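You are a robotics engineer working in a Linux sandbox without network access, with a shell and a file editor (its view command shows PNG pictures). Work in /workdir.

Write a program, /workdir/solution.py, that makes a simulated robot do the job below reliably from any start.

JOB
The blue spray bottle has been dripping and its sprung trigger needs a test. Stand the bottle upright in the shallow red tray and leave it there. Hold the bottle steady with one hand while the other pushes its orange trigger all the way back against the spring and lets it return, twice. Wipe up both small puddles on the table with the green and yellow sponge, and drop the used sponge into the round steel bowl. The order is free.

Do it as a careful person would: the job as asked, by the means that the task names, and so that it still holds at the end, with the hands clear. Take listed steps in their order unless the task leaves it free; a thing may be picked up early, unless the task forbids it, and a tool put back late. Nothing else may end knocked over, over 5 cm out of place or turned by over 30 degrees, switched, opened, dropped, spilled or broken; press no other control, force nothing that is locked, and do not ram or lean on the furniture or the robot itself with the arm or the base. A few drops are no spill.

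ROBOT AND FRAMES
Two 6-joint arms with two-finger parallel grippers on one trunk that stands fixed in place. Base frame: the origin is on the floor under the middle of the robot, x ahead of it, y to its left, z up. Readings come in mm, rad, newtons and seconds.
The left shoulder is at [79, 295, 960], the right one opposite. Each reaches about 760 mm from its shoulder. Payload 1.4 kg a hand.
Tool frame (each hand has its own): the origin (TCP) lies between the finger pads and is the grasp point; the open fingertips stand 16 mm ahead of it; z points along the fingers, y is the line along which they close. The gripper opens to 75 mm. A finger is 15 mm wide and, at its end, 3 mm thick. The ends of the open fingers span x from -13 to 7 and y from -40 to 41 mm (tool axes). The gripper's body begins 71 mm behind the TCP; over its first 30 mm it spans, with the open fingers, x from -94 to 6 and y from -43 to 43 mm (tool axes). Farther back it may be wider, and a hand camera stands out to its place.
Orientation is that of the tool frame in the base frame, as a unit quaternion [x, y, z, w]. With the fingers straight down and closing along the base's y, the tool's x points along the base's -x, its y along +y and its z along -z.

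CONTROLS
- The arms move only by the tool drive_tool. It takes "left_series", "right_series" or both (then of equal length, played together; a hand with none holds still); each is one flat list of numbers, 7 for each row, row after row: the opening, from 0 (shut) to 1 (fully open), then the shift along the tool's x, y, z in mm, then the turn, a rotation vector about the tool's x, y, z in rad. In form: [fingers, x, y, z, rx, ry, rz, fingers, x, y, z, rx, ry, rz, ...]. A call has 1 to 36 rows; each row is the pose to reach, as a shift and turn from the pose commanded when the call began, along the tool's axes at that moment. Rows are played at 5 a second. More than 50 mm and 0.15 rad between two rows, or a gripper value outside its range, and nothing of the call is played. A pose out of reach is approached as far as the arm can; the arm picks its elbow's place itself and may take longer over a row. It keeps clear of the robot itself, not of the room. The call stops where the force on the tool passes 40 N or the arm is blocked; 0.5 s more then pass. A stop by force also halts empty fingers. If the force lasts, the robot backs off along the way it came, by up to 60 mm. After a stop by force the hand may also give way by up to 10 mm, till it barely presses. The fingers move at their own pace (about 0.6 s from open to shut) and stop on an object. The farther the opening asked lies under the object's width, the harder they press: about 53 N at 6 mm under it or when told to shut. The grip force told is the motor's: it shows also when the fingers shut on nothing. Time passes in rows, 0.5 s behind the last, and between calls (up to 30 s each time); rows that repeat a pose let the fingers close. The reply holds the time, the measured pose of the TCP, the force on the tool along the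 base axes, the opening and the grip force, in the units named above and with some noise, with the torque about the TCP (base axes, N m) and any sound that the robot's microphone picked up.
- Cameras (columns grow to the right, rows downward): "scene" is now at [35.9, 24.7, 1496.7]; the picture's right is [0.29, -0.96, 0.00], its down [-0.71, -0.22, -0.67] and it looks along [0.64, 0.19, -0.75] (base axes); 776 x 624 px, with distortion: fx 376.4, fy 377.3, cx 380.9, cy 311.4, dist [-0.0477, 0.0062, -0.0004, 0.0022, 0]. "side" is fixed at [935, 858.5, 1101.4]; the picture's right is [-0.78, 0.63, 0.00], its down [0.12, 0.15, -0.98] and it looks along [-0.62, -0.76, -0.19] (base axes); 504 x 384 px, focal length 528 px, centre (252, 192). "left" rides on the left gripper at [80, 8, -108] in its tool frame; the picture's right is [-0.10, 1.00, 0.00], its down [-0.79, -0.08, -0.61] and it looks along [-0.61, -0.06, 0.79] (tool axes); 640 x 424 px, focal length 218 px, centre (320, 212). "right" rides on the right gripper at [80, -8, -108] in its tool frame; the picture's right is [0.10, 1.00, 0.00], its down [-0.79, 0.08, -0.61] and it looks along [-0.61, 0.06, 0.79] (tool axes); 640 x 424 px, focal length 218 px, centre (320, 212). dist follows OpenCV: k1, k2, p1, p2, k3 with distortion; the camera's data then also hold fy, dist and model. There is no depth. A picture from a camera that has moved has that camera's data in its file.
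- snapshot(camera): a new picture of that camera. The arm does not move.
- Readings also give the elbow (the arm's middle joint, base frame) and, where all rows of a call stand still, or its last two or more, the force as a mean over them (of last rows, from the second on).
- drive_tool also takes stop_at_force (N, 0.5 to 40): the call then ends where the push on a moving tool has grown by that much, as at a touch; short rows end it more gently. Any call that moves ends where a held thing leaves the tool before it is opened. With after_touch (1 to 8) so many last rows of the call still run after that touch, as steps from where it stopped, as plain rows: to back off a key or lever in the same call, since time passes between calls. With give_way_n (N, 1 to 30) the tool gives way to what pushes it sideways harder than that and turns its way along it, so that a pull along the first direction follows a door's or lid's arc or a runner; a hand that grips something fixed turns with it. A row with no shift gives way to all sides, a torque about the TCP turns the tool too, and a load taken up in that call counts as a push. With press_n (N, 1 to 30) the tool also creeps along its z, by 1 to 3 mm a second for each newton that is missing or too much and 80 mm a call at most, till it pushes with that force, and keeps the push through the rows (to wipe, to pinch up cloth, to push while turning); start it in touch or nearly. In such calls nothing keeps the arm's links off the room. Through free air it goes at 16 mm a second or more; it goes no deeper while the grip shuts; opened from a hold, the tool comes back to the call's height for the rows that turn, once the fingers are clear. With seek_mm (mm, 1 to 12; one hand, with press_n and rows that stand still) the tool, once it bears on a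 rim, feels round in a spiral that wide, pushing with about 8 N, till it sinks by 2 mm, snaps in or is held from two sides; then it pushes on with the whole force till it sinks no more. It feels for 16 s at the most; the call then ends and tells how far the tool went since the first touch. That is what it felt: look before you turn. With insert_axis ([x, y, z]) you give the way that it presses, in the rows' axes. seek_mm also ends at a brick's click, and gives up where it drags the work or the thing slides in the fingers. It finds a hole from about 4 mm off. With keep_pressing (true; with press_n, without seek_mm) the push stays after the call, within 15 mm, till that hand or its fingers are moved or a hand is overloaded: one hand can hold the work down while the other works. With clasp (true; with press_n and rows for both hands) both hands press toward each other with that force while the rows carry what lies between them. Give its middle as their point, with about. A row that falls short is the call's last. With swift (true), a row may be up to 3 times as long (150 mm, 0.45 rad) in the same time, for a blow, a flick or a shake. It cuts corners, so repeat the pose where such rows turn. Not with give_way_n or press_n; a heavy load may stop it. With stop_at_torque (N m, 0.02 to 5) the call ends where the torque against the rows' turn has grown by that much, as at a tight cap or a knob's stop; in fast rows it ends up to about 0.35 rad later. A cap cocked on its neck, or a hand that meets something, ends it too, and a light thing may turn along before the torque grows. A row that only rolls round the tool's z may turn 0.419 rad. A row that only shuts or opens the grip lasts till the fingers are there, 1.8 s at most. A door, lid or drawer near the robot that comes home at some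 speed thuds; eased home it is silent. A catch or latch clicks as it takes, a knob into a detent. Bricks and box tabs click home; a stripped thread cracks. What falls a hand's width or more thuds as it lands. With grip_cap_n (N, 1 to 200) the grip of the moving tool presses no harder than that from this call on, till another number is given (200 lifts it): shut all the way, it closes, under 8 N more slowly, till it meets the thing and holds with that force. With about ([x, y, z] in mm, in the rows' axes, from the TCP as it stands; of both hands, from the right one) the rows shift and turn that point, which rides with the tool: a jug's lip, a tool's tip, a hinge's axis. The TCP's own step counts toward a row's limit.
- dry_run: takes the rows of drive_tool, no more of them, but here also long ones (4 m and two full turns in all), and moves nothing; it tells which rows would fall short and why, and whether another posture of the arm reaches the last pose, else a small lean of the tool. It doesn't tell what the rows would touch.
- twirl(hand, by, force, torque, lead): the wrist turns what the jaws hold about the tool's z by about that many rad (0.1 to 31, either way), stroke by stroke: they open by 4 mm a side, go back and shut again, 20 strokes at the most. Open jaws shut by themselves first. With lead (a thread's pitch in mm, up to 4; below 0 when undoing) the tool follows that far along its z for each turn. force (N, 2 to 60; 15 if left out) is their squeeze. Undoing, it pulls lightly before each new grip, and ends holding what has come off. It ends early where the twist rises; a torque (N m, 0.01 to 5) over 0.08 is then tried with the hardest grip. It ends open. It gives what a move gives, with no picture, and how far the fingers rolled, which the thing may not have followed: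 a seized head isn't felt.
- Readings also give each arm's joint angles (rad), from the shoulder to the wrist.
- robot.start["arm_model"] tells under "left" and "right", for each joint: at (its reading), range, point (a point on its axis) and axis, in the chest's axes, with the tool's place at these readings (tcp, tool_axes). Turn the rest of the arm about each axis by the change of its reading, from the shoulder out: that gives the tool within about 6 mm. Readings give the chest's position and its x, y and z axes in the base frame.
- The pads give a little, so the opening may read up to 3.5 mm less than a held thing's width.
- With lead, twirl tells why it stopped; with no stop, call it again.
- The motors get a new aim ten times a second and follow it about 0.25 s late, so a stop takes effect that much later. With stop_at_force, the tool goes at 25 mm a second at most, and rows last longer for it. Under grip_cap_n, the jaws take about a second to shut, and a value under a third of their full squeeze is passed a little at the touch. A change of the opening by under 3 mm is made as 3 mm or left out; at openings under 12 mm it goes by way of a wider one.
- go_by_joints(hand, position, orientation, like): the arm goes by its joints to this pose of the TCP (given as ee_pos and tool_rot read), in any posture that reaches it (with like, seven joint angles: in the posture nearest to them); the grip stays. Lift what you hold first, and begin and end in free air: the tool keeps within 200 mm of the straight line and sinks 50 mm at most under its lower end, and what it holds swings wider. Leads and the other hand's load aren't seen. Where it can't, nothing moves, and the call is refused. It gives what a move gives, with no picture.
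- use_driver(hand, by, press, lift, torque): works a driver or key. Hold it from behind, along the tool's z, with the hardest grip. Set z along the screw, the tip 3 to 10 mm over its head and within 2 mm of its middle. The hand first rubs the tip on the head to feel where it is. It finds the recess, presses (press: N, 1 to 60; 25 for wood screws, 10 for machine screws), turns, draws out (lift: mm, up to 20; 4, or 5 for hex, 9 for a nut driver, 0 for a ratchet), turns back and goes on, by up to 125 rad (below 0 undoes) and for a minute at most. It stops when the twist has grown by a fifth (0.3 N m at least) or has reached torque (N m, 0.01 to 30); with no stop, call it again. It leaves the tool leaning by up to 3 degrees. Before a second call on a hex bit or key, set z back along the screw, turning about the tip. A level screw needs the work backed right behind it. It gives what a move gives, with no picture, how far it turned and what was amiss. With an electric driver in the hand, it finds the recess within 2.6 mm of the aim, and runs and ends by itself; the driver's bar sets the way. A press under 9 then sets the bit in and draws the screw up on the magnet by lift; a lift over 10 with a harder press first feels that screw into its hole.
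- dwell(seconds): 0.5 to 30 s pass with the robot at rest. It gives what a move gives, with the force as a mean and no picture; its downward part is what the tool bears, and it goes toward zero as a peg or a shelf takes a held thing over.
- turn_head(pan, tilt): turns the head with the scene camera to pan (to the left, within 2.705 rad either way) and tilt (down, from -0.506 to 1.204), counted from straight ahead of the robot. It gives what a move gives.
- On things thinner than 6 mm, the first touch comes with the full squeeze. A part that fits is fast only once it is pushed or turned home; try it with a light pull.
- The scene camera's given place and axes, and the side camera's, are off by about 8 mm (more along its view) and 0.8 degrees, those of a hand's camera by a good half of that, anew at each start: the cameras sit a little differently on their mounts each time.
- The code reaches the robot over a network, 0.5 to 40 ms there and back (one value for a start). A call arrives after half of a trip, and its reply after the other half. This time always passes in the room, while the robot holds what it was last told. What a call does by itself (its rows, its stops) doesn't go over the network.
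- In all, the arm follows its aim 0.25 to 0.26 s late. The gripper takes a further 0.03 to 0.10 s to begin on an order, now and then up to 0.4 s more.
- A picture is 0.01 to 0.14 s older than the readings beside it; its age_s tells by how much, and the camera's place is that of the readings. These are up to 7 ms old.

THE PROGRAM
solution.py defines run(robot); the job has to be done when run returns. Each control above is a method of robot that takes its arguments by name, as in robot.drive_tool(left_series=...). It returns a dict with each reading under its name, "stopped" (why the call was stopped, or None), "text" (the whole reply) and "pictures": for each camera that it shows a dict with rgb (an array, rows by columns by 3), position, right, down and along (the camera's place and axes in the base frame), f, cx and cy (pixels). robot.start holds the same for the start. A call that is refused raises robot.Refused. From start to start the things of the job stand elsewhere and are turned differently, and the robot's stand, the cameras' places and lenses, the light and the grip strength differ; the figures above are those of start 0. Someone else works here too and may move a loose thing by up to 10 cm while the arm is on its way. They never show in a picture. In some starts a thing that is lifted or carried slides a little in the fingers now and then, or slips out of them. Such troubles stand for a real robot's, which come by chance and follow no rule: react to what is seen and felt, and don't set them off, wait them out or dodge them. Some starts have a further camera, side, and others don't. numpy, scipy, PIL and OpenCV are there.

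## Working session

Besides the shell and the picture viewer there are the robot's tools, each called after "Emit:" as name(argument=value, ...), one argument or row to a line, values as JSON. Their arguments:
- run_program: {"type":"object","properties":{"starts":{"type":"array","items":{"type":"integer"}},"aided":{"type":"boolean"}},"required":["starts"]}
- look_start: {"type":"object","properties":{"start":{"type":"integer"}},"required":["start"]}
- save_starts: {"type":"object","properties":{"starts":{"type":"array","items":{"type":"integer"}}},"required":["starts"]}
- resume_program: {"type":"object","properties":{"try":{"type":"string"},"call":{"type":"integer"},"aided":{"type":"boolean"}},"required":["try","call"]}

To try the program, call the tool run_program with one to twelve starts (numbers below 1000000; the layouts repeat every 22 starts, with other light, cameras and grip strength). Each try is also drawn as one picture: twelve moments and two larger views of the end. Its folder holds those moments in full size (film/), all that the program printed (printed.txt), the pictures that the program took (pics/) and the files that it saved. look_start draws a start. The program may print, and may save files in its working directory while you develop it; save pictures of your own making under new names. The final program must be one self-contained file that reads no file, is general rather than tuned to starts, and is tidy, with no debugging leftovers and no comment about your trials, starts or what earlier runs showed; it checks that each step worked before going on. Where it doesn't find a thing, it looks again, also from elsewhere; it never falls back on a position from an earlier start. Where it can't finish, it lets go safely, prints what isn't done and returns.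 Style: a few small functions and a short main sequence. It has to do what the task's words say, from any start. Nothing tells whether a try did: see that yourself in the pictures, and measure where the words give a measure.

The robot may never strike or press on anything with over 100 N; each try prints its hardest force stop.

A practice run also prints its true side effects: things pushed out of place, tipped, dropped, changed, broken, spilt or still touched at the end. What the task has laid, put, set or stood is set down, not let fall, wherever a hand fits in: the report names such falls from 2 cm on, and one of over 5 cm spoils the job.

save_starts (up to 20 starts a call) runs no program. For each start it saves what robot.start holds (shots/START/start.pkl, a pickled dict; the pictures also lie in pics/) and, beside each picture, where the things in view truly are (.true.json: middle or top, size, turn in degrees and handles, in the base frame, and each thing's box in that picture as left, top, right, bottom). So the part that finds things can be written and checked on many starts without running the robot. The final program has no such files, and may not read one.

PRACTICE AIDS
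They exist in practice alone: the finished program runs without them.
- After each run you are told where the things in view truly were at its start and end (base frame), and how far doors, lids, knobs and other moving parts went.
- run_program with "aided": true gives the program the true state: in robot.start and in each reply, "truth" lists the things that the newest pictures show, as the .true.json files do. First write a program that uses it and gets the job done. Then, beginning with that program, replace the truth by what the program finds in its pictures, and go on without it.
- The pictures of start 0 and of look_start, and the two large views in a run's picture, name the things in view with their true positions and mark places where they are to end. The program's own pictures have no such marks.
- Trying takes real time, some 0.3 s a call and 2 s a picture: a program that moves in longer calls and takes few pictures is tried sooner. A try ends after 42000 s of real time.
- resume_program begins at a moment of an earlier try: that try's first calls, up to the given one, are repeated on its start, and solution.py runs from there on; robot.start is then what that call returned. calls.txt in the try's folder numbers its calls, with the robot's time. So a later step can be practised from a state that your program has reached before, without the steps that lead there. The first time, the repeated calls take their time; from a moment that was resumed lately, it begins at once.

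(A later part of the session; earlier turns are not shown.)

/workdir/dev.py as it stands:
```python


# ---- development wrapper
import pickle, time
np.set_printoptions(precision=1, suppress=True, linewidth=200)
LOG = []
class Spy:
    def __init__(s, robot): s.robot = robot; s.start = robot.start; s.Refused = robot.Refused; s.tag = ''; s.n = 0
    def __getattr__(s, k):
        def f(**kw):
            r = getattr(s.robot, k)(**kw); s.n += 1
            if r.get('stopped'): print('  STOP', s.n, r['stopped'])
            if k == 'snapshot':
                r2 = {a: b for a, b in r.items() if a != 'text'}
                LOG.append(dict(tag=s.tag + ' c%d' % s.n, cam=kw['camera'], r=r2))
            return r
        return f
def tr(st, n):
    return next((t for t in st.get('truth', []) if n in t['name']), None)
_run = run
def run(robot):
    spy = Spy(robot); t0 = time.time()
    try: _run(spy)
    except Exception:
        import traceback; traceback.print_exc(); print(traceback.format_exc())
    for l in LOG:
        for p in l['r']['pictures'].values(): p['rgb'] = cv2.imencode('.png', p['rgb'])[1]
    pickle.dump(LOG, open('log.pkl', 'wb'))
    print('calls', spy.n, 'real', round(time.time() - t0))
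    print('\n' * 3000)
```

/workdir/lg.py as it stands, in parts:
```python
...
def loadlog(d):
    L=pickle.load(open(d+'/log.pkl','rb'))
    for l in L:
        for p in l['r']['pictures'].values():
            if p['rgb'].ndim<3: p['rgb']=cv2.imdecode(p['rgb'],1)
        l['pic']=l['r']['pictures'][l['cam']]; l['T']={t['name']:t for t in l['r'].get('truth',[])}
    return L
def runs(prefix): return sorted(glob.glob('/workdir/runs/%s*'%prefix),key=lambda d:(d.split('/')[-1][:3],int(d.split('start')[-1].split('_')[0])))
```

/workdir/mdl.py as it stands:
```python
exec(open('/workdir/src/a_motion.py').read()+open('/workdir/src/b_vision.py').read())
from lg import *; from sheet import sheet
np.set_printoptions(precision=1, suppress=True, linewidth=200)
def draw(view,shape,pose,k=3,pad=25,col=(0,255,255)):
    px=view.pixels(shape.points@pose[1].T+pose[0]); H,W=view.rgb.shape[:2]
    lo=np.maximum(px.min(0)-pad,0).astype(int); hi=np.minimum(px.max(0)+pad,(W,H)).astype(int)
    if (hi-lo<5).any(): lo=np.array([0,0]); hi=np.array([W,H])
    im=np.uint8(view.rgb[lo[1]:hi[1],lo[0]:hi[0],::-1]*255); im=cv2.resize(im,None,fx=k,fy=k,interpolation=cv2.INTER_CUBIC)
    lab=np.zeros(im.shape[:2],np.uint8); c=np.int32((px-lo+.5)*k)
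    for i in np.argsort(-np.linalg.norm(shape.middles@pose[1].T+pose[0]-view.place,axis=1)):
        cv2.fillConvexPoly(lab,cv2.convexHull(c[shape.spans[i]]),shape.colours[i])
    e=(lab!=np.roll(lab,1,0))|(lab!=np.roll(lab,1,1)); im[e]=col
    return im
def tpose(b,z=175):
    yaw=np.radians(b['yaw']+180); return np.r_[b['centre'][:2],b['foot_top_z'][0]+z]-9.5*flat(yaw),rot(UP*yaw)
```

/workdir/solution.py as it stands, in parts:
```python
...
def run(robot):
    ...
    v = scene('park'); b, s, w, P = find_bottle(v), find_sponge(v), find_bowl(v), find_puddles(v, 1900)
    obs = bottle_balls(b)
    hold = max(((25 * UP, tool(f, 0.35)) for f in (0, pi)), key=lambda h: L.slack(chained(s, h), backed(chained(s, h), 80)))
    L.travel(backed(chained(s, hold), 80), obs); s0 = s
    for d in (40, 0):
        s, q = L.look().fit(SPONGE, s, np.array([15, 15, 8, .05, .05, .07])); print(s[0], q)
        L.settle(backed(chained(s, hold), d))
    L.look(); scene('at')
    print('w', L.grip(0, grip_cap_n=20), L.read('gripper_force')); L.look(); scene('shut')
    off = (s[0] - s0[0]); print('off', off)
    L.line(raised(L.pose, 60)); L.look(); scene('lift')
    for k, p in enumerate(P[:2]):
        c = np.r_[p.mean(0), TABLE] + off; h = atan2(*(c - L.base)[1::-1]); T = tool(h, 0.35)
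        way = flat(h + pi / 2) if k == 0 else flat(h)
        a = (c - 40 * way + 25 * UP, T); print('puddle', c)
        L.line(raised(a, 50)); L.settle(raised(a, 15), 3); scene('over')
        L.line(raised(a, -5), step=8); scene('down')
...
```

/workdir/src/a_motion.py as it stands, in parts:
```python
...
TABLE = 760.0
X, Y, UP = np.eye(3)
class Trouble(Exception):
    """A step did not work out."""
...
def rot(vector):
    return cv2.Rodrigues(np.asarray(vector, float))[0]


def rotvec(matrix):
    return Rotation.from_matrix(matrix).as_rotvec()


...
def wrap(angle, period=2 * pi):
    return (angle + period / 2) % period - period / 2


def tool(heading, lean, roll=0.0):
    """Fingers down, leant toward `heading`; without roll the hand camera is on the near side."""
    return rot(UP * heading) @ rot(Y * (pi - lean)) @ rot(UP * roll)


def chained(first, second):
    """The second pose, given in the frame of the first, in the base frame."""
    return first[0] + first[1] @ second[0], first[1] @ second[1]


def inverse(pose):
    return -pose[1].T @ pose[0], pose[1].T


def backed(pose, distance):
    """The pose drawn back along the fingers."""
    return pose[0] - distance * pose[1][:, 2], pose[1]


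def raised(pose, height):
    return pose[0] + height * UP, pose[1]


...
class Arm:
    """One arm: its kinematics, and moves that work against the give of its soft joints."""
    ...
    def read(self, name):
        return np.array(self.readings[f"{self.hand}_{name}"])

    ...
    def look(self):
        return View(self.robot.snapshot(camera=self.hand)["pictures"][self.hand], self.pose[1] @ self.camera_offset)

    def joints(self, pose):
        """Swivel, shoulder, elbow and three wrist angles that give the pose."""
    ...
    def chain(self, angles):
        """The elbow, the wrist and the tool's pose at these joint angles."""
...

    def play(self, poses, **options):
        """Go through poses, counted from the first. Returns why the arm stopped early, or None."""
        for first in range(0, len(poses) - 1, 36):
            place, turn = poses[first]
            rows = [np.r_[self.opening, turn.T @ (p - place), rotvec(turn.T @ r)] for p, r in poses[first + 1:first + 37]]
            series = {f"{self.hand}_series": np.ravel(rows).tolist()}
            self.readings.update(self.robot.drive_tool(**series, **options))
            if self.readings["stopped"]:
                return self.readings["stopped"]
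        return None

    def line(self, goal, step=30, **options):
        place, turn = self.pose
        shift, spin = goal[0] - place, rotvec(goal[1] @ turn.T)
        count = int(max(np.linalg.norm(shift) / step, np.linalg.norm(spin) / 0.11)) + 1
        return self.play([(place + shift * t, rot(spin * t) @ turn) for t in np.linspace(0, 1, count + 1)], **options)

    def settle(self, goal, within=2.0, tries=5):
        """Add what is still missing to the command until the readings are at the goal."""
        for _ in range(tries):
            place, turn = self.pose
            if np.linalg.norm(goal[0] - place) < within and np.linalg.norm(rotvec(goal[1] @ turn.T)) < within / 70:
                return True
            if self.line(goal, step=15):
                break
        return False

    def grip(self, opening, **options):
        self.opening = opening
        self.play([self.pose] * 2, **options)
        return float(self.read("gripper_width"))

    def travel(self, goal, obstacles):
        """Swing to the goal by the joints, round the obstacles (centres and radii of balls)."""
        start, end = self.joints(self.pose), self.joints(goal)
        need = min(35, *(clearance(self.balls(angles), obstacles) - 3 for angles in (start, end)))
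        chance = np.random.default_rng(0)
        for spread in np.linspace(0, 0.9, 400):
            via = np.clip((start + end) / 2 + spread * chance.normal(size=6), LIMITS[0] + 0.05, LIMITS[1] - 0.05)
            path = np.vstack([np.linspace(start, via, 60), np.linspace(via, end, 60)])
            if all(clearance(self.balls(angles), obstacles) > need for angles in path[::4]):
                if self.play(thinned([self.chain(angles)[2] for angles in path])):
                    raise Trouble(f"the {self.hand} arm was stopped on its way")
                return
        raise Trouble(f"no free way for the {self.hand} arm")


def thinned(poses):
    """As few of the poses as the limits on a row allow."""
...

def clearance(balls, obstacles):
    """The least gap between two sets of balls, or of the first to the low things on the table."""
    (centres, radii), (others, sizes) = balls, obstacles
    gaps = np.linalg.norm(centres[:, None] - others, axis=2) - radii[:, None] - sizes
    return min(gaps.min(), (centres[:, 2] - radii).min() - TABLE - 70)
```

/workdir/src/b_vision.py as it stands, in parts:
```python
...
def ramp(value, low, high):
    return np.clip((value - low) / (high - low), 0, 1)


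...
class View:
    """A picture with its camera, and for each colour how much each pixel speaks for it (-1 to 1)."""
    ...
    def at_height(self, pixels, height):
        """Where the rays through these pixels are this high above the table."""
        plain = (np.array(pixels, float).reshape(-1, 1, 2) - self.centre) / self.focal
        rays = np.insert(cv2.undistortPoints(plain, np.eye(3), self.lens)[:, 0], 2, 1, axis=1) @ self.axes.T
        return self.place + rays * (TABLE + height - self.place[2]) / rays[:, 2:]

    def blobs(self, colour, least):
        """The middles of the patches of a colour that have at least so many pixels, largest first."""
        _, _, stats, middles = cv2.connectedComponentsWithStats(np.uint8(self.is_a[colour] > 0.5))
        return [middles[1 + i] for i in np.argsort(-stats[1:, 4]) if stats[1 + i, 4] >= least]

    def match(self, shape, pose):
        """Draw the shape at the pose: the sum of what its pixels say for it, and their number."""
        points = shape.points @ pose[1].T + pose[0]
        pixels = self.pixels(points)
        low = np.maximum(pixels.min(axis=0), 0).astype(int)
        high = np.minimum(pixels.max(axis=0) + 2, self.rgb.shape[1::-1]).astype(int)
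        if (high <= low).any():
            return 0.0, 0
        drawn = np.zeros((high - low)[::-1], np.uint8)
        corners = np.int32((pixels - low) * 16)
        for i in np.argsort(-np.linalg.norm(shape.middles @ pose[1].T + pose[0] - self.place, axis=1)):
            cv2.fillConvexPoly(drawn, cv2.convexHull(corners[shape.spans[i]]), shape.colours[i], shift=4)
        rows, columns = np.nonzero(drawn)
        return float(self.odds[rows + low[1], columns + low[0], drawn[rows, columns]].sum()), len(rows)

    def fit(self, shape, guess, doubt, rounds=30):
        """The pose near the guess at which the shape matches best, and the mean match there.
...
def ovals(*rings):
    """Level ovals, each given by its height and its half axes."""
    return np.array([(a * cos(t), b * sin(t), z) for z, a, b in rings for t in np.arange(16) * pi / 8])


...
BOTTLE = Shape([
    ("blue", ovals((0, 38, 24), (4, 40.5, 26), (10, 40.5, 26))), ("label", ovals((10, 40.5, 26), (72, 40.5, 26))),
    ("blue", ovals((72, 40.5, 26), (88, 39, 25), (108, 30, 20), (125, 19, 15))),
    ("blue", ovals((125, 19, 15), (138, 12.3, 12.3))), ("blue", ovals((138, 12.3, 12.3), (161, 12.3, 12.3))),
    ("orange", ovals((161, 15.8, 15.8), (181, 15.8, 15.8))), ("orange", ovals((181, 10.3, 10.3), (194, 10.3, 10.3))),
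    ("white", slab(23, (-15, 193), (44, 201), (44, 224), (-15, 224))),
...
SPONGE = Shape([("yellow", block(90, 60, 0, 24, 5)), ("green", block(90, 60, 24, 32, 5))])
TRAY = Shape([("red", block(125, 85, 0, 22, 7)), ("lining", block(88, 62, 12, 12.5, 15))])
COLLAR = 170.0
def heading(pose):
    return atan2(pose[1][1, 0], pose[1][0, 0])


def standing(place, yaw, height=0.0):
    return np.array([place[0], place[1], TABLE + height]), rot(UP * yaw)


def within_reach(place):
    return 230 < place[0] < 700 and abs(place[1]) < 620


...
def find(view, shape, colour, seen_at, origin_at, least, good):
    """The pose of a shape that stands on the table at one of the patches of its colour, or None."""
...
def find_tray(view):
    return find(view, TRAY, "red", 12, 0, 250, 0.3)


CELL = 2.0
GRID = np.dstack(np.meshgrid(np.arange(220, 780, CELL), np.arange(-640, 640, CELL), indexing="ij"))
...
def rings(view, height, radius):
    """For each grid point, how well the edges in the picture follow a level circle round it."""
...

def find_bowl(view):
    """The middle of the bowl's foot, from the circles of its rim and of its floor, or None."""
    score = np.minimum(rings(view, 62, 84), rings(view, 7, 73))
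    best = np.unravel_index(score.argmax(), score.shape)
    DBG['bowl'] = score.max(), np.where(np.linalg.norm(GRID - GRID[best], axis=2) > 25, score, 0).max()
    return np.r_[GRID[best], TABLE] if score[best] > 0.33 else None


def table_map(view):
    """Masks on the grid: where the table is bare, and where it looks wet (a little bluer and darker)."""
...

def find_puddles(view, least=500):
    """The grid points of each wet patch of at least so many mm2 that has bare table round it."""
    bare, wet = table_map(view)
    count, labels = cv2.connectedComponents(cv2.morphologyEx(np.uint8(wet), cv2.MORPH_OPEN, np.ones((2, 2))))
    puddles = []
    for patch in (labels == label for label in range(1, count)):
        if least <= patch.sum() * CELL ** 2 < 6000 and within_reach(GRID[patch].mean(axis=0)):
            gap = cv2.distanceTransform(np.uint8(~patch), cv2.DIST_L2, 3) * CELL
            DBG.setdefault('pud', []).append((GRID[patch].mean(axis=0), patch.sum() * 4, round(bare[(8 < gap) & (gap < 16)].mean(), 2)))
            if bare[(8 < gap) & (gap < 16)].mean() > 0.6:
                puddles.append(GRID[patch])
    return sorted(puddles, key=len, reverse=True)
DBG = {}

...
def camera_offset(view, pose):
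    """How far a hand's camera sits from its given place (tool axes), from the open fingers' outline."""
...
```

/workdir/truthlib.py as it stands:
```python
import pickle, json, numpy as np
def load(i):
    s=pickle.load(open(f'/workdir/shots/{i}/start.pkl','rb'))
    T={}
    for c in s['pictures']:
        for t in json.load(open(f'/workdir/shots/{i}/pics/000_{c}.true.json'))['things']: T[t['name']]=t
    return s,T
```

```bash
cd /workdir/src && python3 - <<'E'
s=open('b_vision.py').read()
s=s.replace('''def find_bowl(view):
    """The middle of the bowl's foot, from the circles of its rim and of its floor, or None."""
    score = np.minimum(rings(view, 62, 84), rings(view, 7, 73))
''','''def find_bowl(view, near=None):
    """The middle of the bowl's foot, from the circles of its rim and of its floor, or None."""
    score = np.minimum(rings(view, 62, 84), rings(view, 7, 73))
    if near is not None:
        score = (score + 0.08) * (np.linalg.norm(GRID - near[:2], axis=2) < 130)
''').replace("if score[best] > 0.33 else","if score[best] > 0.45 else")
s=s.replace('''    def match(self, shape, pose):
        """Draw the shape at the pose: the sum of what its pixels say for it, and their number."""
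        points = shape.points @ pose[1].T + pose[0]
        pixels = self.pixels(points)
        low = np.maximum(pixels.min(axis=0), 0).astype(int)
        high = np.minimum(pixels.max(axis=0) + 2, self.rgb.shape[1::-1]).astype(int)
        if (high <= low).any():
            return 0.0, 0
        drawn = np.zeros((high - low)[::-1], np.uint8)
''','''    def draw(self, shape, pose):
        """The rows, columns and colours of the pixels that the shape covers at the pose."""
        pixels = self.pixels(shape.points @ pose[1].T + pose[0])
        size = np.array(self.rgb.shape[1::-1])
        low = np.clip(pixels.min(axis=0), 0, size - 1).astype(int)
        drawn = np.zeros((np.clip(pixels.max(axis=0) + 2, low + 1, size).astype(int) - low)[::-1], np.uint8)
''').replace('''        return float(self.odds[rows + low[1], columns + low[0], drawn[rows, columns]].sum()), len(rows)
''','''        return rows + low[1], columns + low[0], drawn[rows, columns]

    def match(self, shape, pose):
        """The sum of what the pixels say for the shape at the pose, and their number."""
        odds = self.odds[self.draw(shape, pose)]
        return float(odds.sum()), len(odds)

    def ignore(self, shape, pose):
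        """Let this shape say nothing about what lies behind it."""
        self.odds[self.draw(shape, pose)[:2]] = 0
''').replace("return find(view, TRAY, \"red\", 12, 0, 250, 0.3)","return find(view, TRAY, \"red\", 12, 0, 150, 0.2)")
a=s.index('def find_puddles'); b=s.index('DBG = {}')
s=s[:a]+'''def wet_patches(view):
    """The middle, the area and the share of bare table round it, for each patch that looks wet."""
    bare, wet = table_map(view)
    count, labels = cv2.connectedComponents(cv2.morphologyEx(np.uint8(wet), cv2.MORPH_OPEN, np.ones((3, 3))))
    for patch in (labels == label for label in range(1, count)):
        gap = cv2.distanceTransform(np.uint8(~patch), cv2.DIST_L2, 3) * CELL
        yield np.r_[GRID[patch].mean(axis=0), TABLE], patch.sum() * CELL ** 2, bare[(8 < gap) & (gap < 16)].mean()


def find_puddles(view):
    """The middles of the two patches most like a small puddle on bare table, or None."""
    rated = [(around - 0.5 * abs(np.log(area / 2500)), middle) for middle, area, around in wet_patches(view)
             if within_reach(middle)]
    best = [middle for rating, middle in sorted(rated, key=lambda pair: -pair[0])[:2] if rating > 0.55]
    return best if len(best) == 2 else None


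def still_wet(view, puddles):
    """The middles of what is left of the puddles."""
    return [middle for middle, area, around in wet_patches(view)
            if area > 60 and around > 0.5 and any(np.linalg.norm(middle - puddle) < 60 for puddle in puddles)]
'''+s[b:]
open('b_vision.py','w').write(s)
E
cat > c_job.py <<'E'


# ---------------------------------------------------------------- the robot as a whole

HEAD_POSES = [(0.0, 1.0), (0.35, 0.9), (-0.35, 0.9)]
BOTTLE_BALLS = np.array([[0, 0, -130, 45], [0, 0, -70, 45], [15, 0, -10, 38], [10, 0, 25, 55]], float)


class Rig:
    """Both arms and the head."""

    def __init__(self, robot):
        self.robot, readings = robot, dict(robot.start)
        self.arms = [Arm(robot, readings, hand) for hand in ("left", "right")]
        self.bottle = None

    def other(self, arm):
        return self.arms[arm is self.arms[0]]

    def look(self):
        return View(self.robot.snapshot(camera="scene")["pictures"]["scene"])

    def travel(self, arm, goal):
        """Move an arm to the goal, clear of the other arm and of the bottle."""
        centres, radii = self.other(arm).balls(self.other(arm).joints(self.other(arm).pose))
        if self.bottle is not None:
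            centres = np.vstack([centres, BOTTLE_BALLS[:, :3] @ self.bottle[1].T + self.bottle[0]])
            radii = np.r_[radii, BOTTLE_BALLS[:, 3]]
        arm.travel(goal, (centres, radii))

    def park(self):
        for arm in self.arms:
            if np.linalg.norm(arm.pose[0] - arm.home[0]) > 40:
                self.travel(arm, arm.home)

    def prepare(self):
        self.robot.turn_head(pan=HEAD_POSES[0][0], tilt=HEAD_POSES[0][1])
        self.park()
        for arm in self.arms:
            arm.camera_offset = camera_offset(arm.look(), arm.pose)

    def survey(self):
        """A picture of the table with the arms out of the way."""
        self.park()
        view = self.look()
        self.bottle = self.seek(find_bottle, view, "bottle")
        view.ignore(BOTTLE, self.bottle)
        return view

    def seek(self, finder, view, name):
        """Find a thing in the view; failing that, with the head turned or with the hands' cameras."""
        found = finder(view)
        for pan, tilt in HEAD_POSES[::-1] if found is None else []:
            self.robot.turn_head(pan=pan, tilt=tilt)
            found = finder(self.look()) if found is None else found
        for arm in self.arms:
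            found = finder(arm.look()) if found is None else found
        if found is None:
            raise Trouble(f"the {name} was not found")
        return found

    def reach(self, arm, shape, pose, hold, away, stops):
        """Bring the hand to `hold` on a thing, coming from `away` (both in the thing's frame).

        The hand's camera finds the thing anew at each stop. Returns its pose as the arm sees it.
        """
        def stop(share):
            return chained(pose, (hold[0] + share * away, hold[1]))

        self.travel(arm, stop(1))
        doubt = np.array([18, 18, 8, 0.05, 0.05, 0.08])
        for share in stops:
            seen, quality = arm.look().fit(shape, pose, doubt)
            note("reach", arm.hand, share, seen[0] - pose[0], np.degrees(rotvec(seen[1] @ pose[1].T)), round(quality, 2))
            if quality < 0.25 or np.linalg.norm(seen[0] - pose[0]) > 45:
                raise Trouble("the thing is no longer where it was seen")
            pose, doubt = seen, np.array([6, 6, 5, 0.025, 0.025, 0.04])
            arm.settle(stop(share))
        note("reached", stop(0)[0] - arm.pose[0])
        if np.linalg.norm(stop(0)[0] - arm.pose[0]) > 7:
            raise Trouble("the hand did not get to its place")
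        return pose


# ---------------------------------------------------------------- wiping

SPONGE_HOLDS = [(25 * UP, tool(way, 0.35)) for way in (0, pi)]
STROKES = np.array([(-8, -42, 0), (-8, 46, 0), (8, 46, 0), (8, -46, 0), (0, 0, 0)], float)
OVER_THE_BOWL = 90.0


def take_sponge(rig, arm, sponge):
    """Pick the sponge up. Returns how far the arm's idea of its place lies from the head camera's."""
    hold = max(SPONGE_HOLDS, key=lambda hold: arm.slack(chained(sponge, hold), raised(chained(sponge, hold), OVER_THE_BOWL)))
    felt = rig.reach(arm, SPONGE, sponge, hold, -80 * hold[1][:, 2], (0.45, 0))
    if not 10 < arm.grip(0, grip_cap_n=15) < 62:
        raise Trouble("the sponge was missed")
    return (felt[0] - sponge[0]) * (X + Y)


def carry_sponge(arm, place, way):
    """Lift the sponge and bring it above the place. Returns the hand's pose with it on the table there."""
    down = standing(place, way, 25)[0], tool(way, 0.35)
    start = arm.pose
    arm.settle((np.r_[start[0][:2], TABLE + 25 + OVER_THE_BOWL], start[1]), within=12)
    arm.sweep(raised(down, OVER_THE_BOWL))
    return down


def wiping_way(arm, place, free):
    """The heading of the sponge that keeps its strokes on free table and within easy reach."""
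    def trouble(way):
        along, across = np.abs((GRID - place[:2]) @ rot(UP * way)[:2, :2]).transpose(2, 0, 1)
        near = ramp(np.maximum(along - 53, across - 72), 30, 0)
        poses = [(standing(place + rot(UP * way) @ corner, 0, 25)[0], tool(way, 0.35)) for corner in STROKES]
        return (near * ~free).sum() / 100 + 40 * ramp(arm.slack(*poses, raised(poses[0], OVER_THE_BOWL)), 0.3, 0)

    return min(arm.outward(place) + np.radians([0, 15, -15, 30, -30, 45, -45, 60, -60, 75, -75, 90, -90]), key=trouble)


def wipe(arm, place, way):
    """Press the sponge down beside the place and rub it across and back."""
    path = STROKES @ rot(UP * way).T
    down = carry_sponge(arm, place + path[0], way)
    arm.settle(raised(down, 15), within=5)
    arm.line(raised(down, -5), step=8)
    start, turn = arm.pose
    points = np.vstack([np.linspace(a, b, int(np.linalg.norm(b - a) / 12) + 2)[1:] for a, b in zip(path, path[1:])])
    arm.play([(start, turn)] * 6 + [(start + point - path[0], turn) for point in points],
             press_n=4, insert_axis=(turn.T @ -UP).tolist())


def into_bowl(rig, arm, bowl, shift):
    """Lower the held sponge into the bowl, wherever that stands when the hand is above it."""
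    for _ in range(3):
        down = carry_sponge(arm, bowl + shift, arm.outward(bowl))
        seen = find_bowl(rig.look(), near=bowl)
        note("bowl", bowl, seen, DBG['bowl'])
        if seen is None or np.linalg.norm(seen - bowl) < 20:
            break
        bowl = seen
    arm.settle(raised(down, 75), within=4)
    arm.settle(raised(down, 17), within=6, tries=2)


def sponge_in_bowl(view, bowl):
    return any(np.linalg.norm((view.at_height(middle, 38)[0] - bowl)[:2]) < 55 for middle in view.blobs("green", 150))


class Wiping:
    """Wipes the puddles and leaves the sponge in the bowl."""

    name = "wiping the puddles and putting the sponge in the bowl"

    def __init__(self):
        self.puddles, self.wiped = None, False

    def advance(self, rig):
        """Do what is missing. Returns True if the picture shows that nothing was."""
        view = rig.survey()
        bowl = rig.seek(find_bowl, view, "bowl")
        if self.puddles is None:
            wet = self.puddles = rig.seek(find_puddles, view, "pair of puddles")
        else:
            wet = still_wet(view, self.puddles)
        note("wet", wet, "bowl", bowl)
        if not wet and sponge_in_bowl(view, bowl):
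            return True
        sponge = rig.seek(find_sponge, view, "sponge")
        free = np.logical_or(*table_map(view)) | (np.linalg.norm(GRID - sponge[0][:2], axis=2) < 85)
        arm = rig.arms[0]
        shift = take_sponge(rig, arm, sponge)
        for _ in range(3):
            for place in wet:
                wipe(arm, place + shift, wiping_way(arm, place, free))
            into_bowl(rig, arm, bowl, shift)
            wet = still_wet(rig.look(), self.puddles)
            note("left", wet)
            if not wet:
                break
        arm.release(90 * UP)
        return False


# ---------------------------------------------------------------- planning the bottle's way

HEAD_HOLDS = [(37 * UP, tool(way, lean)) for way in (0, pi) for lean in np.radians([0, 15, 30, 45, 60])]
PINCHES = [(np.array([16.0, -5 * side, -11.0]), tool(side * pi / 2, pi / 2)) for side in (1, -1)]
CARRY_HEIGHT, TRAY_FLOOR = 42.0, 4.0


def way_in(arm, stand, hold):
    """From where the hand best comes to a hold on the head (in the bottle's frame), and its slack there."""
    ways = -75 * hold[1][:, 2], 8 * UP - 95 * np.cross(hold[1][:, 1], UP)
    rated = [(arm.slack(chained(stand, (hold[0] + away, hold[1]))), away) for away in ways]
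    return max(rated, key=lambda pair: min(pair[0], 0.2))


def strain(slack):
    """A cost for being near the joints' limits."""
    return np.inf if slack < 0.04 else 0.7 * ramp(slack, 0.3, 0.04) ** 2


def holding_cost(arm, stand, hold):
    pose = chained(stand, hold)
    slack = arm.slack(pose, raised(pose, CARRY_HEIGHT))
    return strain(min(slack, way_in(arm, stand, hold)[0] + 0.03) if slack > 0 else slack)


def best_pinch(rig, holder, stand, hold):
    """The cost of working the trigger while the bottle is held so, and the other hand's pinch for it."""
    arm, rated = rig.other(holder), []
    centres, radii = holder.balls(holder.joints(chained(stand, hold)))
    for pinch in PINCHES:
        poses = [backed(chained(stand, pinch), distance) for distance in (0, 90)]
        cost = strain(arm.slack(*poses) - 0.1)
        for pose in poses if cost < np.inf else []:
            balls = arm.balls(arm.joints(pose))
            cost += strain(gap((balls[0][4:], balls[1][4:]), (centres[4:], radii[4:])) / 150)
        rated.append((cost, pinch))
    return min(rated, key=lambda pair: pair[0])


def hiding_cost(arm, stand, hold, eye):
    """A cost for the arm coming between the head camera and the bottle's foot."""
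    sight = np.linspace(stand[0] - COLLAR * UP, eye, 30)
    return 0.6 * ramp(gap(arm.balls(arm.joints(raised(chained(stand, hold), CARRY_HEIGHT))), (sight, 0)), 40, -10)


def free_spots(view, bottle):
    """Places on the bare table, within reach of the tray, where the bottle may stand for a while."""
    bare = cv2.morphologyEx(np.uint8(table_map(view)[0]), cv2.MORPH_CLOSE, np.ones((3, 3)))
    room = cv2.distanceTransform(np.pad(bare, 1), cv2.DIST_L2, 5)[1:-1, 1:-1] * CELL
    _, areas = cv2.connectedComponents(np.uint8(room > 8))
    middle = (np.abs(GRID[..., 0] - 480) < 100) & (np.abs(GRID[..., 1]) < 330) & (room > 8)
    good = (areas == np.bincount(areas[middle]).argmax()) & (room > 68) & (np.abs(GRID[..., 1] + 100) < 280)
    spots = [bottle[0][:2]]
    for spot in GRID[good][np.argsort(-room[good])]:
        if np.linalg.norm(np.subtract(spots, spot), axis=1).min() > 50:
            spots.append(spot)
    return spots


def next_carry(rig, view, tray, tested):
    """The first carry of the cheapest way to get the trigger tested and the bottle into the tray.

    Returns the arm, the bottle's pose as it will be gripped, the hold, and its pose after the carry.
    """
    askew = np.radians([0, 10, -10, 20, -20])
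    starts = [standing(rig.bottle[0], heading(rig.bottle) + turn, COLLAR + height_of(rig.bottle, tray)) for turn in askew]
    ends = [standing(tray[0], heading(tray) + turn + way, COLLAR + TRAY_FLOOR) for way in (0, pi) for turn in askew[:3]]
    stands = starts + ends + [standing(spot, yaw, COLLAR) for spot in free_spots(view, rig.bottle)
                              for yaw in np.arange(18) * pi / 9]
    grips = list(itertools.product(rig.arms, HEAD_HOLDS))
    pick = np.array([[holding_cost(arm, stand, hold) for stand in stands] for arm, hold in grips])
    test, put = np.full(pick.shape, 0.0 if tested else np.inf), pick.copy()
    final = np.full(len(stands), np.inf)
    final[5:11] = np.tile(2 * np.abs(askew[:3]), 2)
    put[:, :5] = np.inf
    for g, s in zip(*np.nonzero(np.isfinite(pick))):
        arm, hold = grips[g]
        if not tested:
            test[g, s] = best_pinch(rig, arm, stands[s], hold)[0]
        if 5 <= s < 11:
            put[g, s] += hiding_cost(arm, stands[s], hold, view.place)
    after_test, before_test = final, np.full(len(stands), np.inf)
    for _ in range(4):
        tested_first = put + after_test
        tested_later = put + np.minimum(test + after_test, before_test)
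        rest = np.minimum(test + tested_first.min(axis=1)[:, None], tested_later.min(axis=1)[:, None])
        after_test = np.minimum(final, 1 + (pick + tested_first.min(axis=1)[:, None]).min(axis=0))
        before_test = 1 + (pick + rest).min(axis=0)
    total = (pick + rest)[:, :5] + 2 * np.abs(askew)
    g, s = np.unravel_index(total.argmin(), total.shape)
    if total[g, s] == np.inf:
        raise Trouble("the bottle or the tray is out of reach")
    at_once = not tested and test[g, s] + tested_first[g].min() <= tested_later[g].min()
    end = (tested_first if tested or at_once else tested_later)[g].argmin()
    when = "first" if at_once else "then" if not tested and test[g, end] + after_test[end] <= before_test[end] else None
    note("plan", grips[g][0].hand, "hold", g % 10, "twist", s, "to", stands[end][0], round(np.degrees(heading(stands[end]))), "tray" if end < 11 else "spot", when, round(total[g, s], 2), len(stands))
    return *grips[g], starts[s], stands[end], end < 11, when


# ---------------------------------------------------------------- handling the bottle

def height_of(bottle, tray):
    """How high the floor is on which the bottle stands."""
    return TRAY_FLOOR * in_tray(bottle, tray)


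def in_tray(bottle, tray):
    """Whether the bottle's whole foot lies within the tray's walls."""
    place, turn = chained(inverse(tray), bottle)
    foot = ovals((-COLLAR, 40.5, 26)) @ turn.T + place
    return bool((np.abs(foot[:, :2]) < (66, 46)).all())


def set_down(arm, goal):
    """Lower the hand over the goal until it sinks no more. Returns how far above the goal it ends."""
    heights = [arm.pose[0][2]]
    while len(heights) < 16 and (len(heights) < 4 or heights[-4] - heights[-1] > 4 or heights[-1] > goal[0][2] + 26):
        arm.line((np.r_[goal[0][:2], heights[-1] - 8], goal[1]))
        heights.append(arm.pose[0][2])
    note("down", np.array(heights) - goal[0][2], arm.pose[0] - goal[0])
    return heights[-1] - goal[0][2]


def lift(arm, height):
    """Raise the hand in small steps, so that the arm takes the load without swinging aside."""
    goal = raised(arm.pose, height)
    for _ in range(12):
        missing = goal[0][2] - arm.pose[0][2]
        if missing < 4:
            break
        arm.line(raised(goal, min(0, 16 - missing)))


def aim_at_tray(rig, arm, held, tray, yaw):
    """Bring the held bottle's foot over the middle of the tray, by the head camera.

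    `held` is the bottle's pose in the hand, as far as known. Returns the hand's pose for setting it down.
    """
    for _ in range(5):
        view = rig.look()
        seen, quality = view.fit(BOTTLE, chained(arm.pose, held), np.array([15, 15, 2, 0.07, 0.07, 0.08]))
        view.ignore(BOTTLE, seen)
        moved = find_tray(view)
        note("aim", round(quality, 2), seen[0], moved and moved[0], np.degrees(rotvec(seen[1])))
        if quality < 0.15:
            raise Trouble("the bottle is not in the hand as it was taken")
        if moved is not None and np.linalg.norm(moved[0] - tray[0]) > 10:
            yaw, tray = yaw + wrap(heading(moved) - heading(tray), pi), moved
        held = chained(inverse(arm.pose), seen)
        foot = seen[0] - COLLAR * seen[1][:, 2]
        goal = chained(standing(tray[0], yaw, COLLAR + TRAY_FLOOR), inverse(held))
        note("  foot", foot - tray[0], goal[0] - arm.pose[0], np.degrees(rotvec(goal[1] @ arm.pose[1].T)))
        if np.linalg.norm((foot - tray[0])[:2]) < 5 and seen[1][2, 2] > cos(0.07):
            break
        arm.settle(raised(goal, CARRY_HEIGHT - TRAY_FLOOR), within=3, tries=3)
    return goal


def squeeze_trigger(rig, arm, bottle, pinch):
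    """One stroke: a finger pushes the trigger back while the other lies behind the collar. True if it went home."""
    away = -90 * pinch[1][:, 2]
    bottle = rig.reach(arm, BOTTLE, bottle, pinch, away, (0.5, 0.28, 0))
    width = arm.grip(0, grip_cap_n=45)
    note("pinch", width, arm.read("gripper_force"))
    arm.release(bottle[1] @ away)
    return 42 < width < 54


class Bottling:
    """Tests the trigger and stands the bottle in the tray."""

    name = "testing the trigger and standing the bottle in the tray"

    def __init__(self):
        self.strokes = 0

    def test(self, rig, holder, bottle, hold):
        pinch = best_pinch(rig, holder, bottle, hold)[1]
        for _ in range(4):
            if self.strokes < 2:
                self.strokes += squeeze_trigger(rig, rig.other(holder), bottle, pinch)
        rig.travel(rig.other(holder), rig.other(holder).home)

    def advance(self, rig):
        """Make the next carry. Returns True if the picture shows that none is needed."""
        view = rig.survey()
        tray = rig.seek(find_tray, view, "tray")
        note("bottle", rig.bottle[0], round(np.degrees(heading(rig.bottle))), "tray", tray[0], round(np.degrees(heading(tray))))
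        if self.strokes == 2 and in_tray(rig.bottle, tray):
            return True
        arm, hold, start, end, to_tray, when = next_carry(rig, view, tray, self.strokes == 2)
        askew = standing((0, 0), heading(start) - heading(rig.bottle), -TABLE)
        away = way_in(arm, start, hold)[1]
        rig.reach(arm, BOTTLE, raised(rig.bottle, height_of(rig.bottle, tray)), chained(askew, hold), askew[1] @ away, (0.5, 0))
        if not 19 < arm.grip(0, grip_cap_n=200) < 28:
            raise Trouble("the bottle's head was missed")
        held = chained(inverse(arm.pose), start)
        if when == "first":
            self.test(rig, arm, start, hold)
        goal = chained(end, inverse(held))
        lift(arm, CARRY_HEIGHT)
        note("lifted")
        arm.sweep(raised(goal, CARRY_HEIGHT))
        arm.settle(raised(goal, CARRY_HEIGHT), within=4, tries=3)
        if to_tray:
            goal = aim_at_tray(rig, arm, held, tray, heading(end))
        set_down(arm, goal)
        rig.bottle = end
        if when == "then":
            self.test(rig, arm, end, hold)
        arm.release(end[1] @ way_in(arm, end, hold)[1])
        return False


# ---------------------------------------------------------------- the job

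def let_go(rig):
    """Put down what the hands hold, and draw them back."""
    for arm in rig.arms:
        if np.linalg.norm(arm.pose[0] - arm.home[0]) > 40:
            if arm.opening == 0 and arm.read("gripper_width") > 8:
                set_down(arm, raised(arm.pose, -10))
            ways = -70 * arm.pose[1][:, 2], -90 * np.cross(arm.pose[1][:, 1], UP)
            arm.release(max(ways, key=lambda away: min(0.1, arm.slack((arm.pose[0] + away, arm.pose[1])))))


def finish(rig, chore):
    """Keep at a chore until it is seen to be done, starting over after any trouble."""
    for _ in range(10):
        try:
            if chore.advance(rig):
                return True
        except (Trouble, rig.robot.Refused) as trouble:
            print("starting over:", trouble)
            let_go(rig)
    print("not done:", chore.name)
    return False


def run(robot):
    rig = Rig(robot)
    rig.prepare()
    for chore in (Wiping(), Bottling()):
        finish(rig, chore)
    rig.park()
E
python3 - <<'E'
s=open('a_motion.py').read()
a=s.index('    def play(self'); b=s.index('    def line(self')
s=s[:a]+'''    def outward(self, place):
        """The heading from the arm's base to the place."""
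        return atan2(place[1] - self.base[1], place[0] - self.base[0])

    def play(self, poses, **options):
        """Go through the poses, counted from the first."""
        for first in range(0, len(poses) - 1, 36):
            place, turn = poses[first]
            rows = [np.r_[self.opening, turn.T @ (p - place), rotvec(turn.T @ r)] for p, r in poses[first + 1:first + 37]]
            self.readings.update(self.robot.drive_tool(**{f"{self.hand}_series": np.ravel(rows).tolist()}, **options))
            if self.readings["stopped"]:
                raise Trouble(self.readings["stopped"])

'''+s[b:]
s=s.replace('''        return self.play([(place + shift * t, rot(spin * t) @ turn) for t in np.linspace(0, 1, count + 1)], **options)
''','''        self.play([(place + shift * t, rot(spin * t) @ turn) for t in np.linspace(0, 1, count + 1)])

    def sweep(self, goal):
        """Carry something level to the goal, turning it about the upright the way the wrist allows."""
        ends = self.pose, goal
        first, last = (self.outward(place) + wrap(atan2(-turn[0, 1], turn[1, 1]) - self.outward(place)) for place, turn in ends)
        rest = rotvec(rot(UP * (first - last)) @ goal[1] @ ends[0][1].T)
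        count = int(max(np.linalg.norm(goal[0] - ends[0][0]) / 20, abs(last - first) / 0.1, np.linalg.norm(rest) / 0.03)) + 2
        self.play([(ends[0][0] + (goal[0] - ends[0][0]) * t, rot(UP * (last - first) * t) @ rot(rest * t) @ ends[0][1])
                   for t in np.linspace(0, 1, count + 1)])
''').replace("def line(self, goal, step=30, **options):","def line(self, goal, step=30):")
s=s.replace('''                return True
            if self.line(goal, step=15):
                break
        return False
''','''                break
            self.line(goal, step=15)
''')
s=s.replace('''    def travel(self''','''    def release(self, away):
        """Open the fingers and draw them back by this shift."""
        place, turn = self.pose
        self.grip(1)
        self.line((place + away, turn), step=20)

    def travel(self''')
s=s.replace('''                if self.play(thinned([self.chain(angles)[2] for angles in path])):
                    raise Trouble(f"the {self.hand} arm was stopped on its way")
                return
''','''                return self.play(thinned([self.chain(angles)[2] for angles in path]))
''')
a=s.index('def clearance')
s=s[:a]+'''def gap(balls, others):
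    """The least gap between two sets of balls."""
    return (np.linalg.norm(balls[0][:, None] - others[0], axis=2) - balls[1][:, None] - others[1]).min()


def clearance(balls, obstacles):
    """The least gap to the obstacles or to the low things on the table."""
    return min(gap(balls, obstacles), (balls[0][:, 2] - balls[1]).min() - TABLE - 70)
'''
open('a_motion.py','w').write(s)
E
cd ..; python3 - <<'E'
s=open('dev.py').read()
s=s.replace("class Spy:","SPY = []\nclass Spy:").replace("s.tag = ''; s.n = 0","s.tag = ''; s.n = 0; s.st = dict(robot.start); SPY.append(s)")
s=s.replace("s.n += 1\n","s.n += 1; s.st.update(r)\n").replace("cam=kw['camera'], r=r2))","cam=kw['camera'], r=r2, st={a: b for a, b in s.st.items() if a.startswith(('left', 'right'))}))")
s=s.replace("_run = run","""def note(*a):
    s = SPY[0]; s.tag = str(a[0]); b = tr(s.st, 'spray bottle'); g = tr(s.st, 'trigger'); t = tr(s.st, 'red scrap')
    print('c%d p%d t%.0f' % (s.n, len(LOG), s.st['time_s']), *a, *(['| B', b['centre'], b['yaw'], 'tilt', b['tilt'], 'z', b['foot_top_z'][0]] if b and a[0] not in ('wet', 'bowl', 'left') else []), *(['tg', g['now']] if g and a[0] == 'pinch' else []), *(['T', t['centre'][:2]] if t and a[0] in ('aim', 'down') else []))
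_run = run""")
open('dev.py','w').write(s)
E
cat > mk.sh <<'E'
cd /workdir; cat src/a_motion.py src/b_vision.py src/c_job.py dev.py > solution.py
E
cat > t14.py <<'E'
from mdl import *
exec(open('src/c_job.py').read())
from truthlib import load
import time
def note(*a): print('  ',*a)
class Rb: start=load(0)[0]
rig=Rig(Rb)
for i in range(22):
    s,T=load(i); b=tpose(T['spray bottle'],170); t=T['red scrap tray']; tray=standing(t['centre'],np.radians(t['yaw']))
    v=View(loadlog(runs('009')[i])[0]['pic']) if i<11 else v
    if i==11: free_spots=lambda v,b:[b[0][:2],np.array([430,100.]),np.array([480,120.]),np.array([400,170.])]
    rig.bottle=b; tested=False; t0=time.time(); print(i,b[0],round(np.degrees(heading(b))),tray[0],t['yaw'])
    for k in range(4):
        arm,hold,start,end,to_tray,when=next_carry(rig,v,tray,tested); tested|=when is not None; rig.bottle=end
        if tested and to_tray: break
print(time.time()-t0)
E
python3 t14.py
```

```text
0 [ 410.5 -103.5  930. ] 3 [555. -55. 760.] -110.0
   plan right hold 4 twist 0 to [555. -55. 934.] 70 tray first 0.14 47
1 [ 443.9 -207.6  930. ] 16 [473. -83. 760.] 156.0
   plan right hold 2 twist 0 to [473. -83. 934.] -24 tray first 0.21 83
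2 [ 506.9 -225.4  930. ] -16 [ 507. -100.  760.] -159.0
   plan right hold 4 twist 0 to [ 507. -100.  934.] 21 tray then 0.04 101
3 [ 445.3 -250.2  930. ] 104 [445. -55. 760.] -23.0
   plan right hold 2 twist 4 to [445. -55. 934.] -23 tray first 1.6 47
4 [ 366.3 -253.8  930. ] -104 [423. -53. 760.] 62.0
   plan right hold 7 twist 0 to [423. -53. 934.] -118 tray first 0.19 47
5 [ 444.  -361.5  930. ] 90 [435. -86. 760.] 141.0
   plan right hold 7 twist 1 to [ 490. -240.  930.] 180 spot then 2.03 101
   plan right hold 8 twist 0 to [435. -86. 934.] 141 tray None 0.42 83
6 [ 368.5 -311.5  930. ] -93 [ 373. -153.  760.] 162.0
   plan right hold 6 twist 0 to [ 373. -153.  934.] 172 tray then 1.03 65
7 [ 452.  -394.5  930. ] -90 [ 496. -139.  760.] 99.0
   plan right hold 3 twist 1 to [ 496. -139.  934.] 89 tray then 1.43 65
8 [ 443.9 -337.3  930. ] -114 [410. -84. 760.] -11.0
   plan right hold 7 twist 2 to [410. -84. 934.] 169 tray first 1.02 83
9 [ 504.1 -213.   930. ] -109 [385. -79. 760.] 15.0
   plan right hold 8 twist 0 to [385. -79. 934.] -165 tray first 0.15 83
10 [ 471.5 -339.8  930. ] -179 [ 417. -115.  760.] -149.0
   plan right hold 7 twist 1 to [ 417. -115.  934.] -149 tray first 0.43 65
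11 [ 443.3 -350.1  930. ] 167 [391. -81. 760.] 85.0
   plan right hold 7 twist 0 to [391. -81. 934.] -95 tray then 0.34 83
12 [ 468.8 -273.6  930. ] -83 [529. -93. 760.] 76.0
   plan right hold 3 twist 3 to [529. -93. 934.] 76 tray then 0.92 83
13 [ 460.1 -389.9  930. ] 149 [ 497. -189.  760.] -58.0
   plan right hold 9 twist 0 to [400. 170. 930.] -80 spot None 1.04 83
   plan left hold 4 twist 0 to [ 497. -189.  934.] -58 tray first 0.04 83
14 [ 478.5 -278.7  930. ] -178 [572. -72. 760.] -94.0
   plan right hold 9 twist 0 to [572. -72. 934.] -104 tray first 0.44 83
15 [ 410.6 -256.3  930. ] -143 [ 438. -123.  760.] 48.0
   plan right hold 7 twist 0 to [ 438. -123.  934.] -132 tray first 0.07 83
16 [ 481.7 -346.1  930. ] -156 [415. -42. 760.] -105.0
   plan right hold 7 twist 0 to [415. -42. 934.] -105 tray first 0.17 83
17 [ 545.4 -357.5  930. ] -152 [463. -90. 760.] -139.0
   plan right hold 9 twist 0 to [430. 100. 930.] -80 spot None 2.04 83
   plan left hold 4 twist 0 to [400. 170. 930.] -80 spot then 1.04 83
   plan right hold 9 twist 0 to [463. -90. 934.] -139 tray None 0.0 83
18 [ 404.9 -373.3  930. ] 77 [ 460. -197.  760.] 108.0
   plan right hold 3 twist 4 to [430. 100. 930.] 0 spot None 2.08 83
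   plan left hold 4 twist 0 to [ 460. -197.  934.] -72 tray first 0.09 83
19 [ 468.8 -410.8  930. ] -120 [ 547. -185.  760.] -149.0
   plan right hold 8 twist 2 to [ 547. -185.  934.] -149 tray then 0.46 83
20 [ 522.5 -359.   930. ] 180 [ 488. -134.  760.] -160.0
   plan right hold 7 twist 0 to [ 488. -134.  934.] -160 tray then 0.15 83
21 [ 482.7 -342.5  930. ] 94 [ 506. -119.  760.] 14.0
   plan right hold 8 twist 3 to [ 506. -119.  934.] -166 tray then 0.77 83
0.13259577751159668
```

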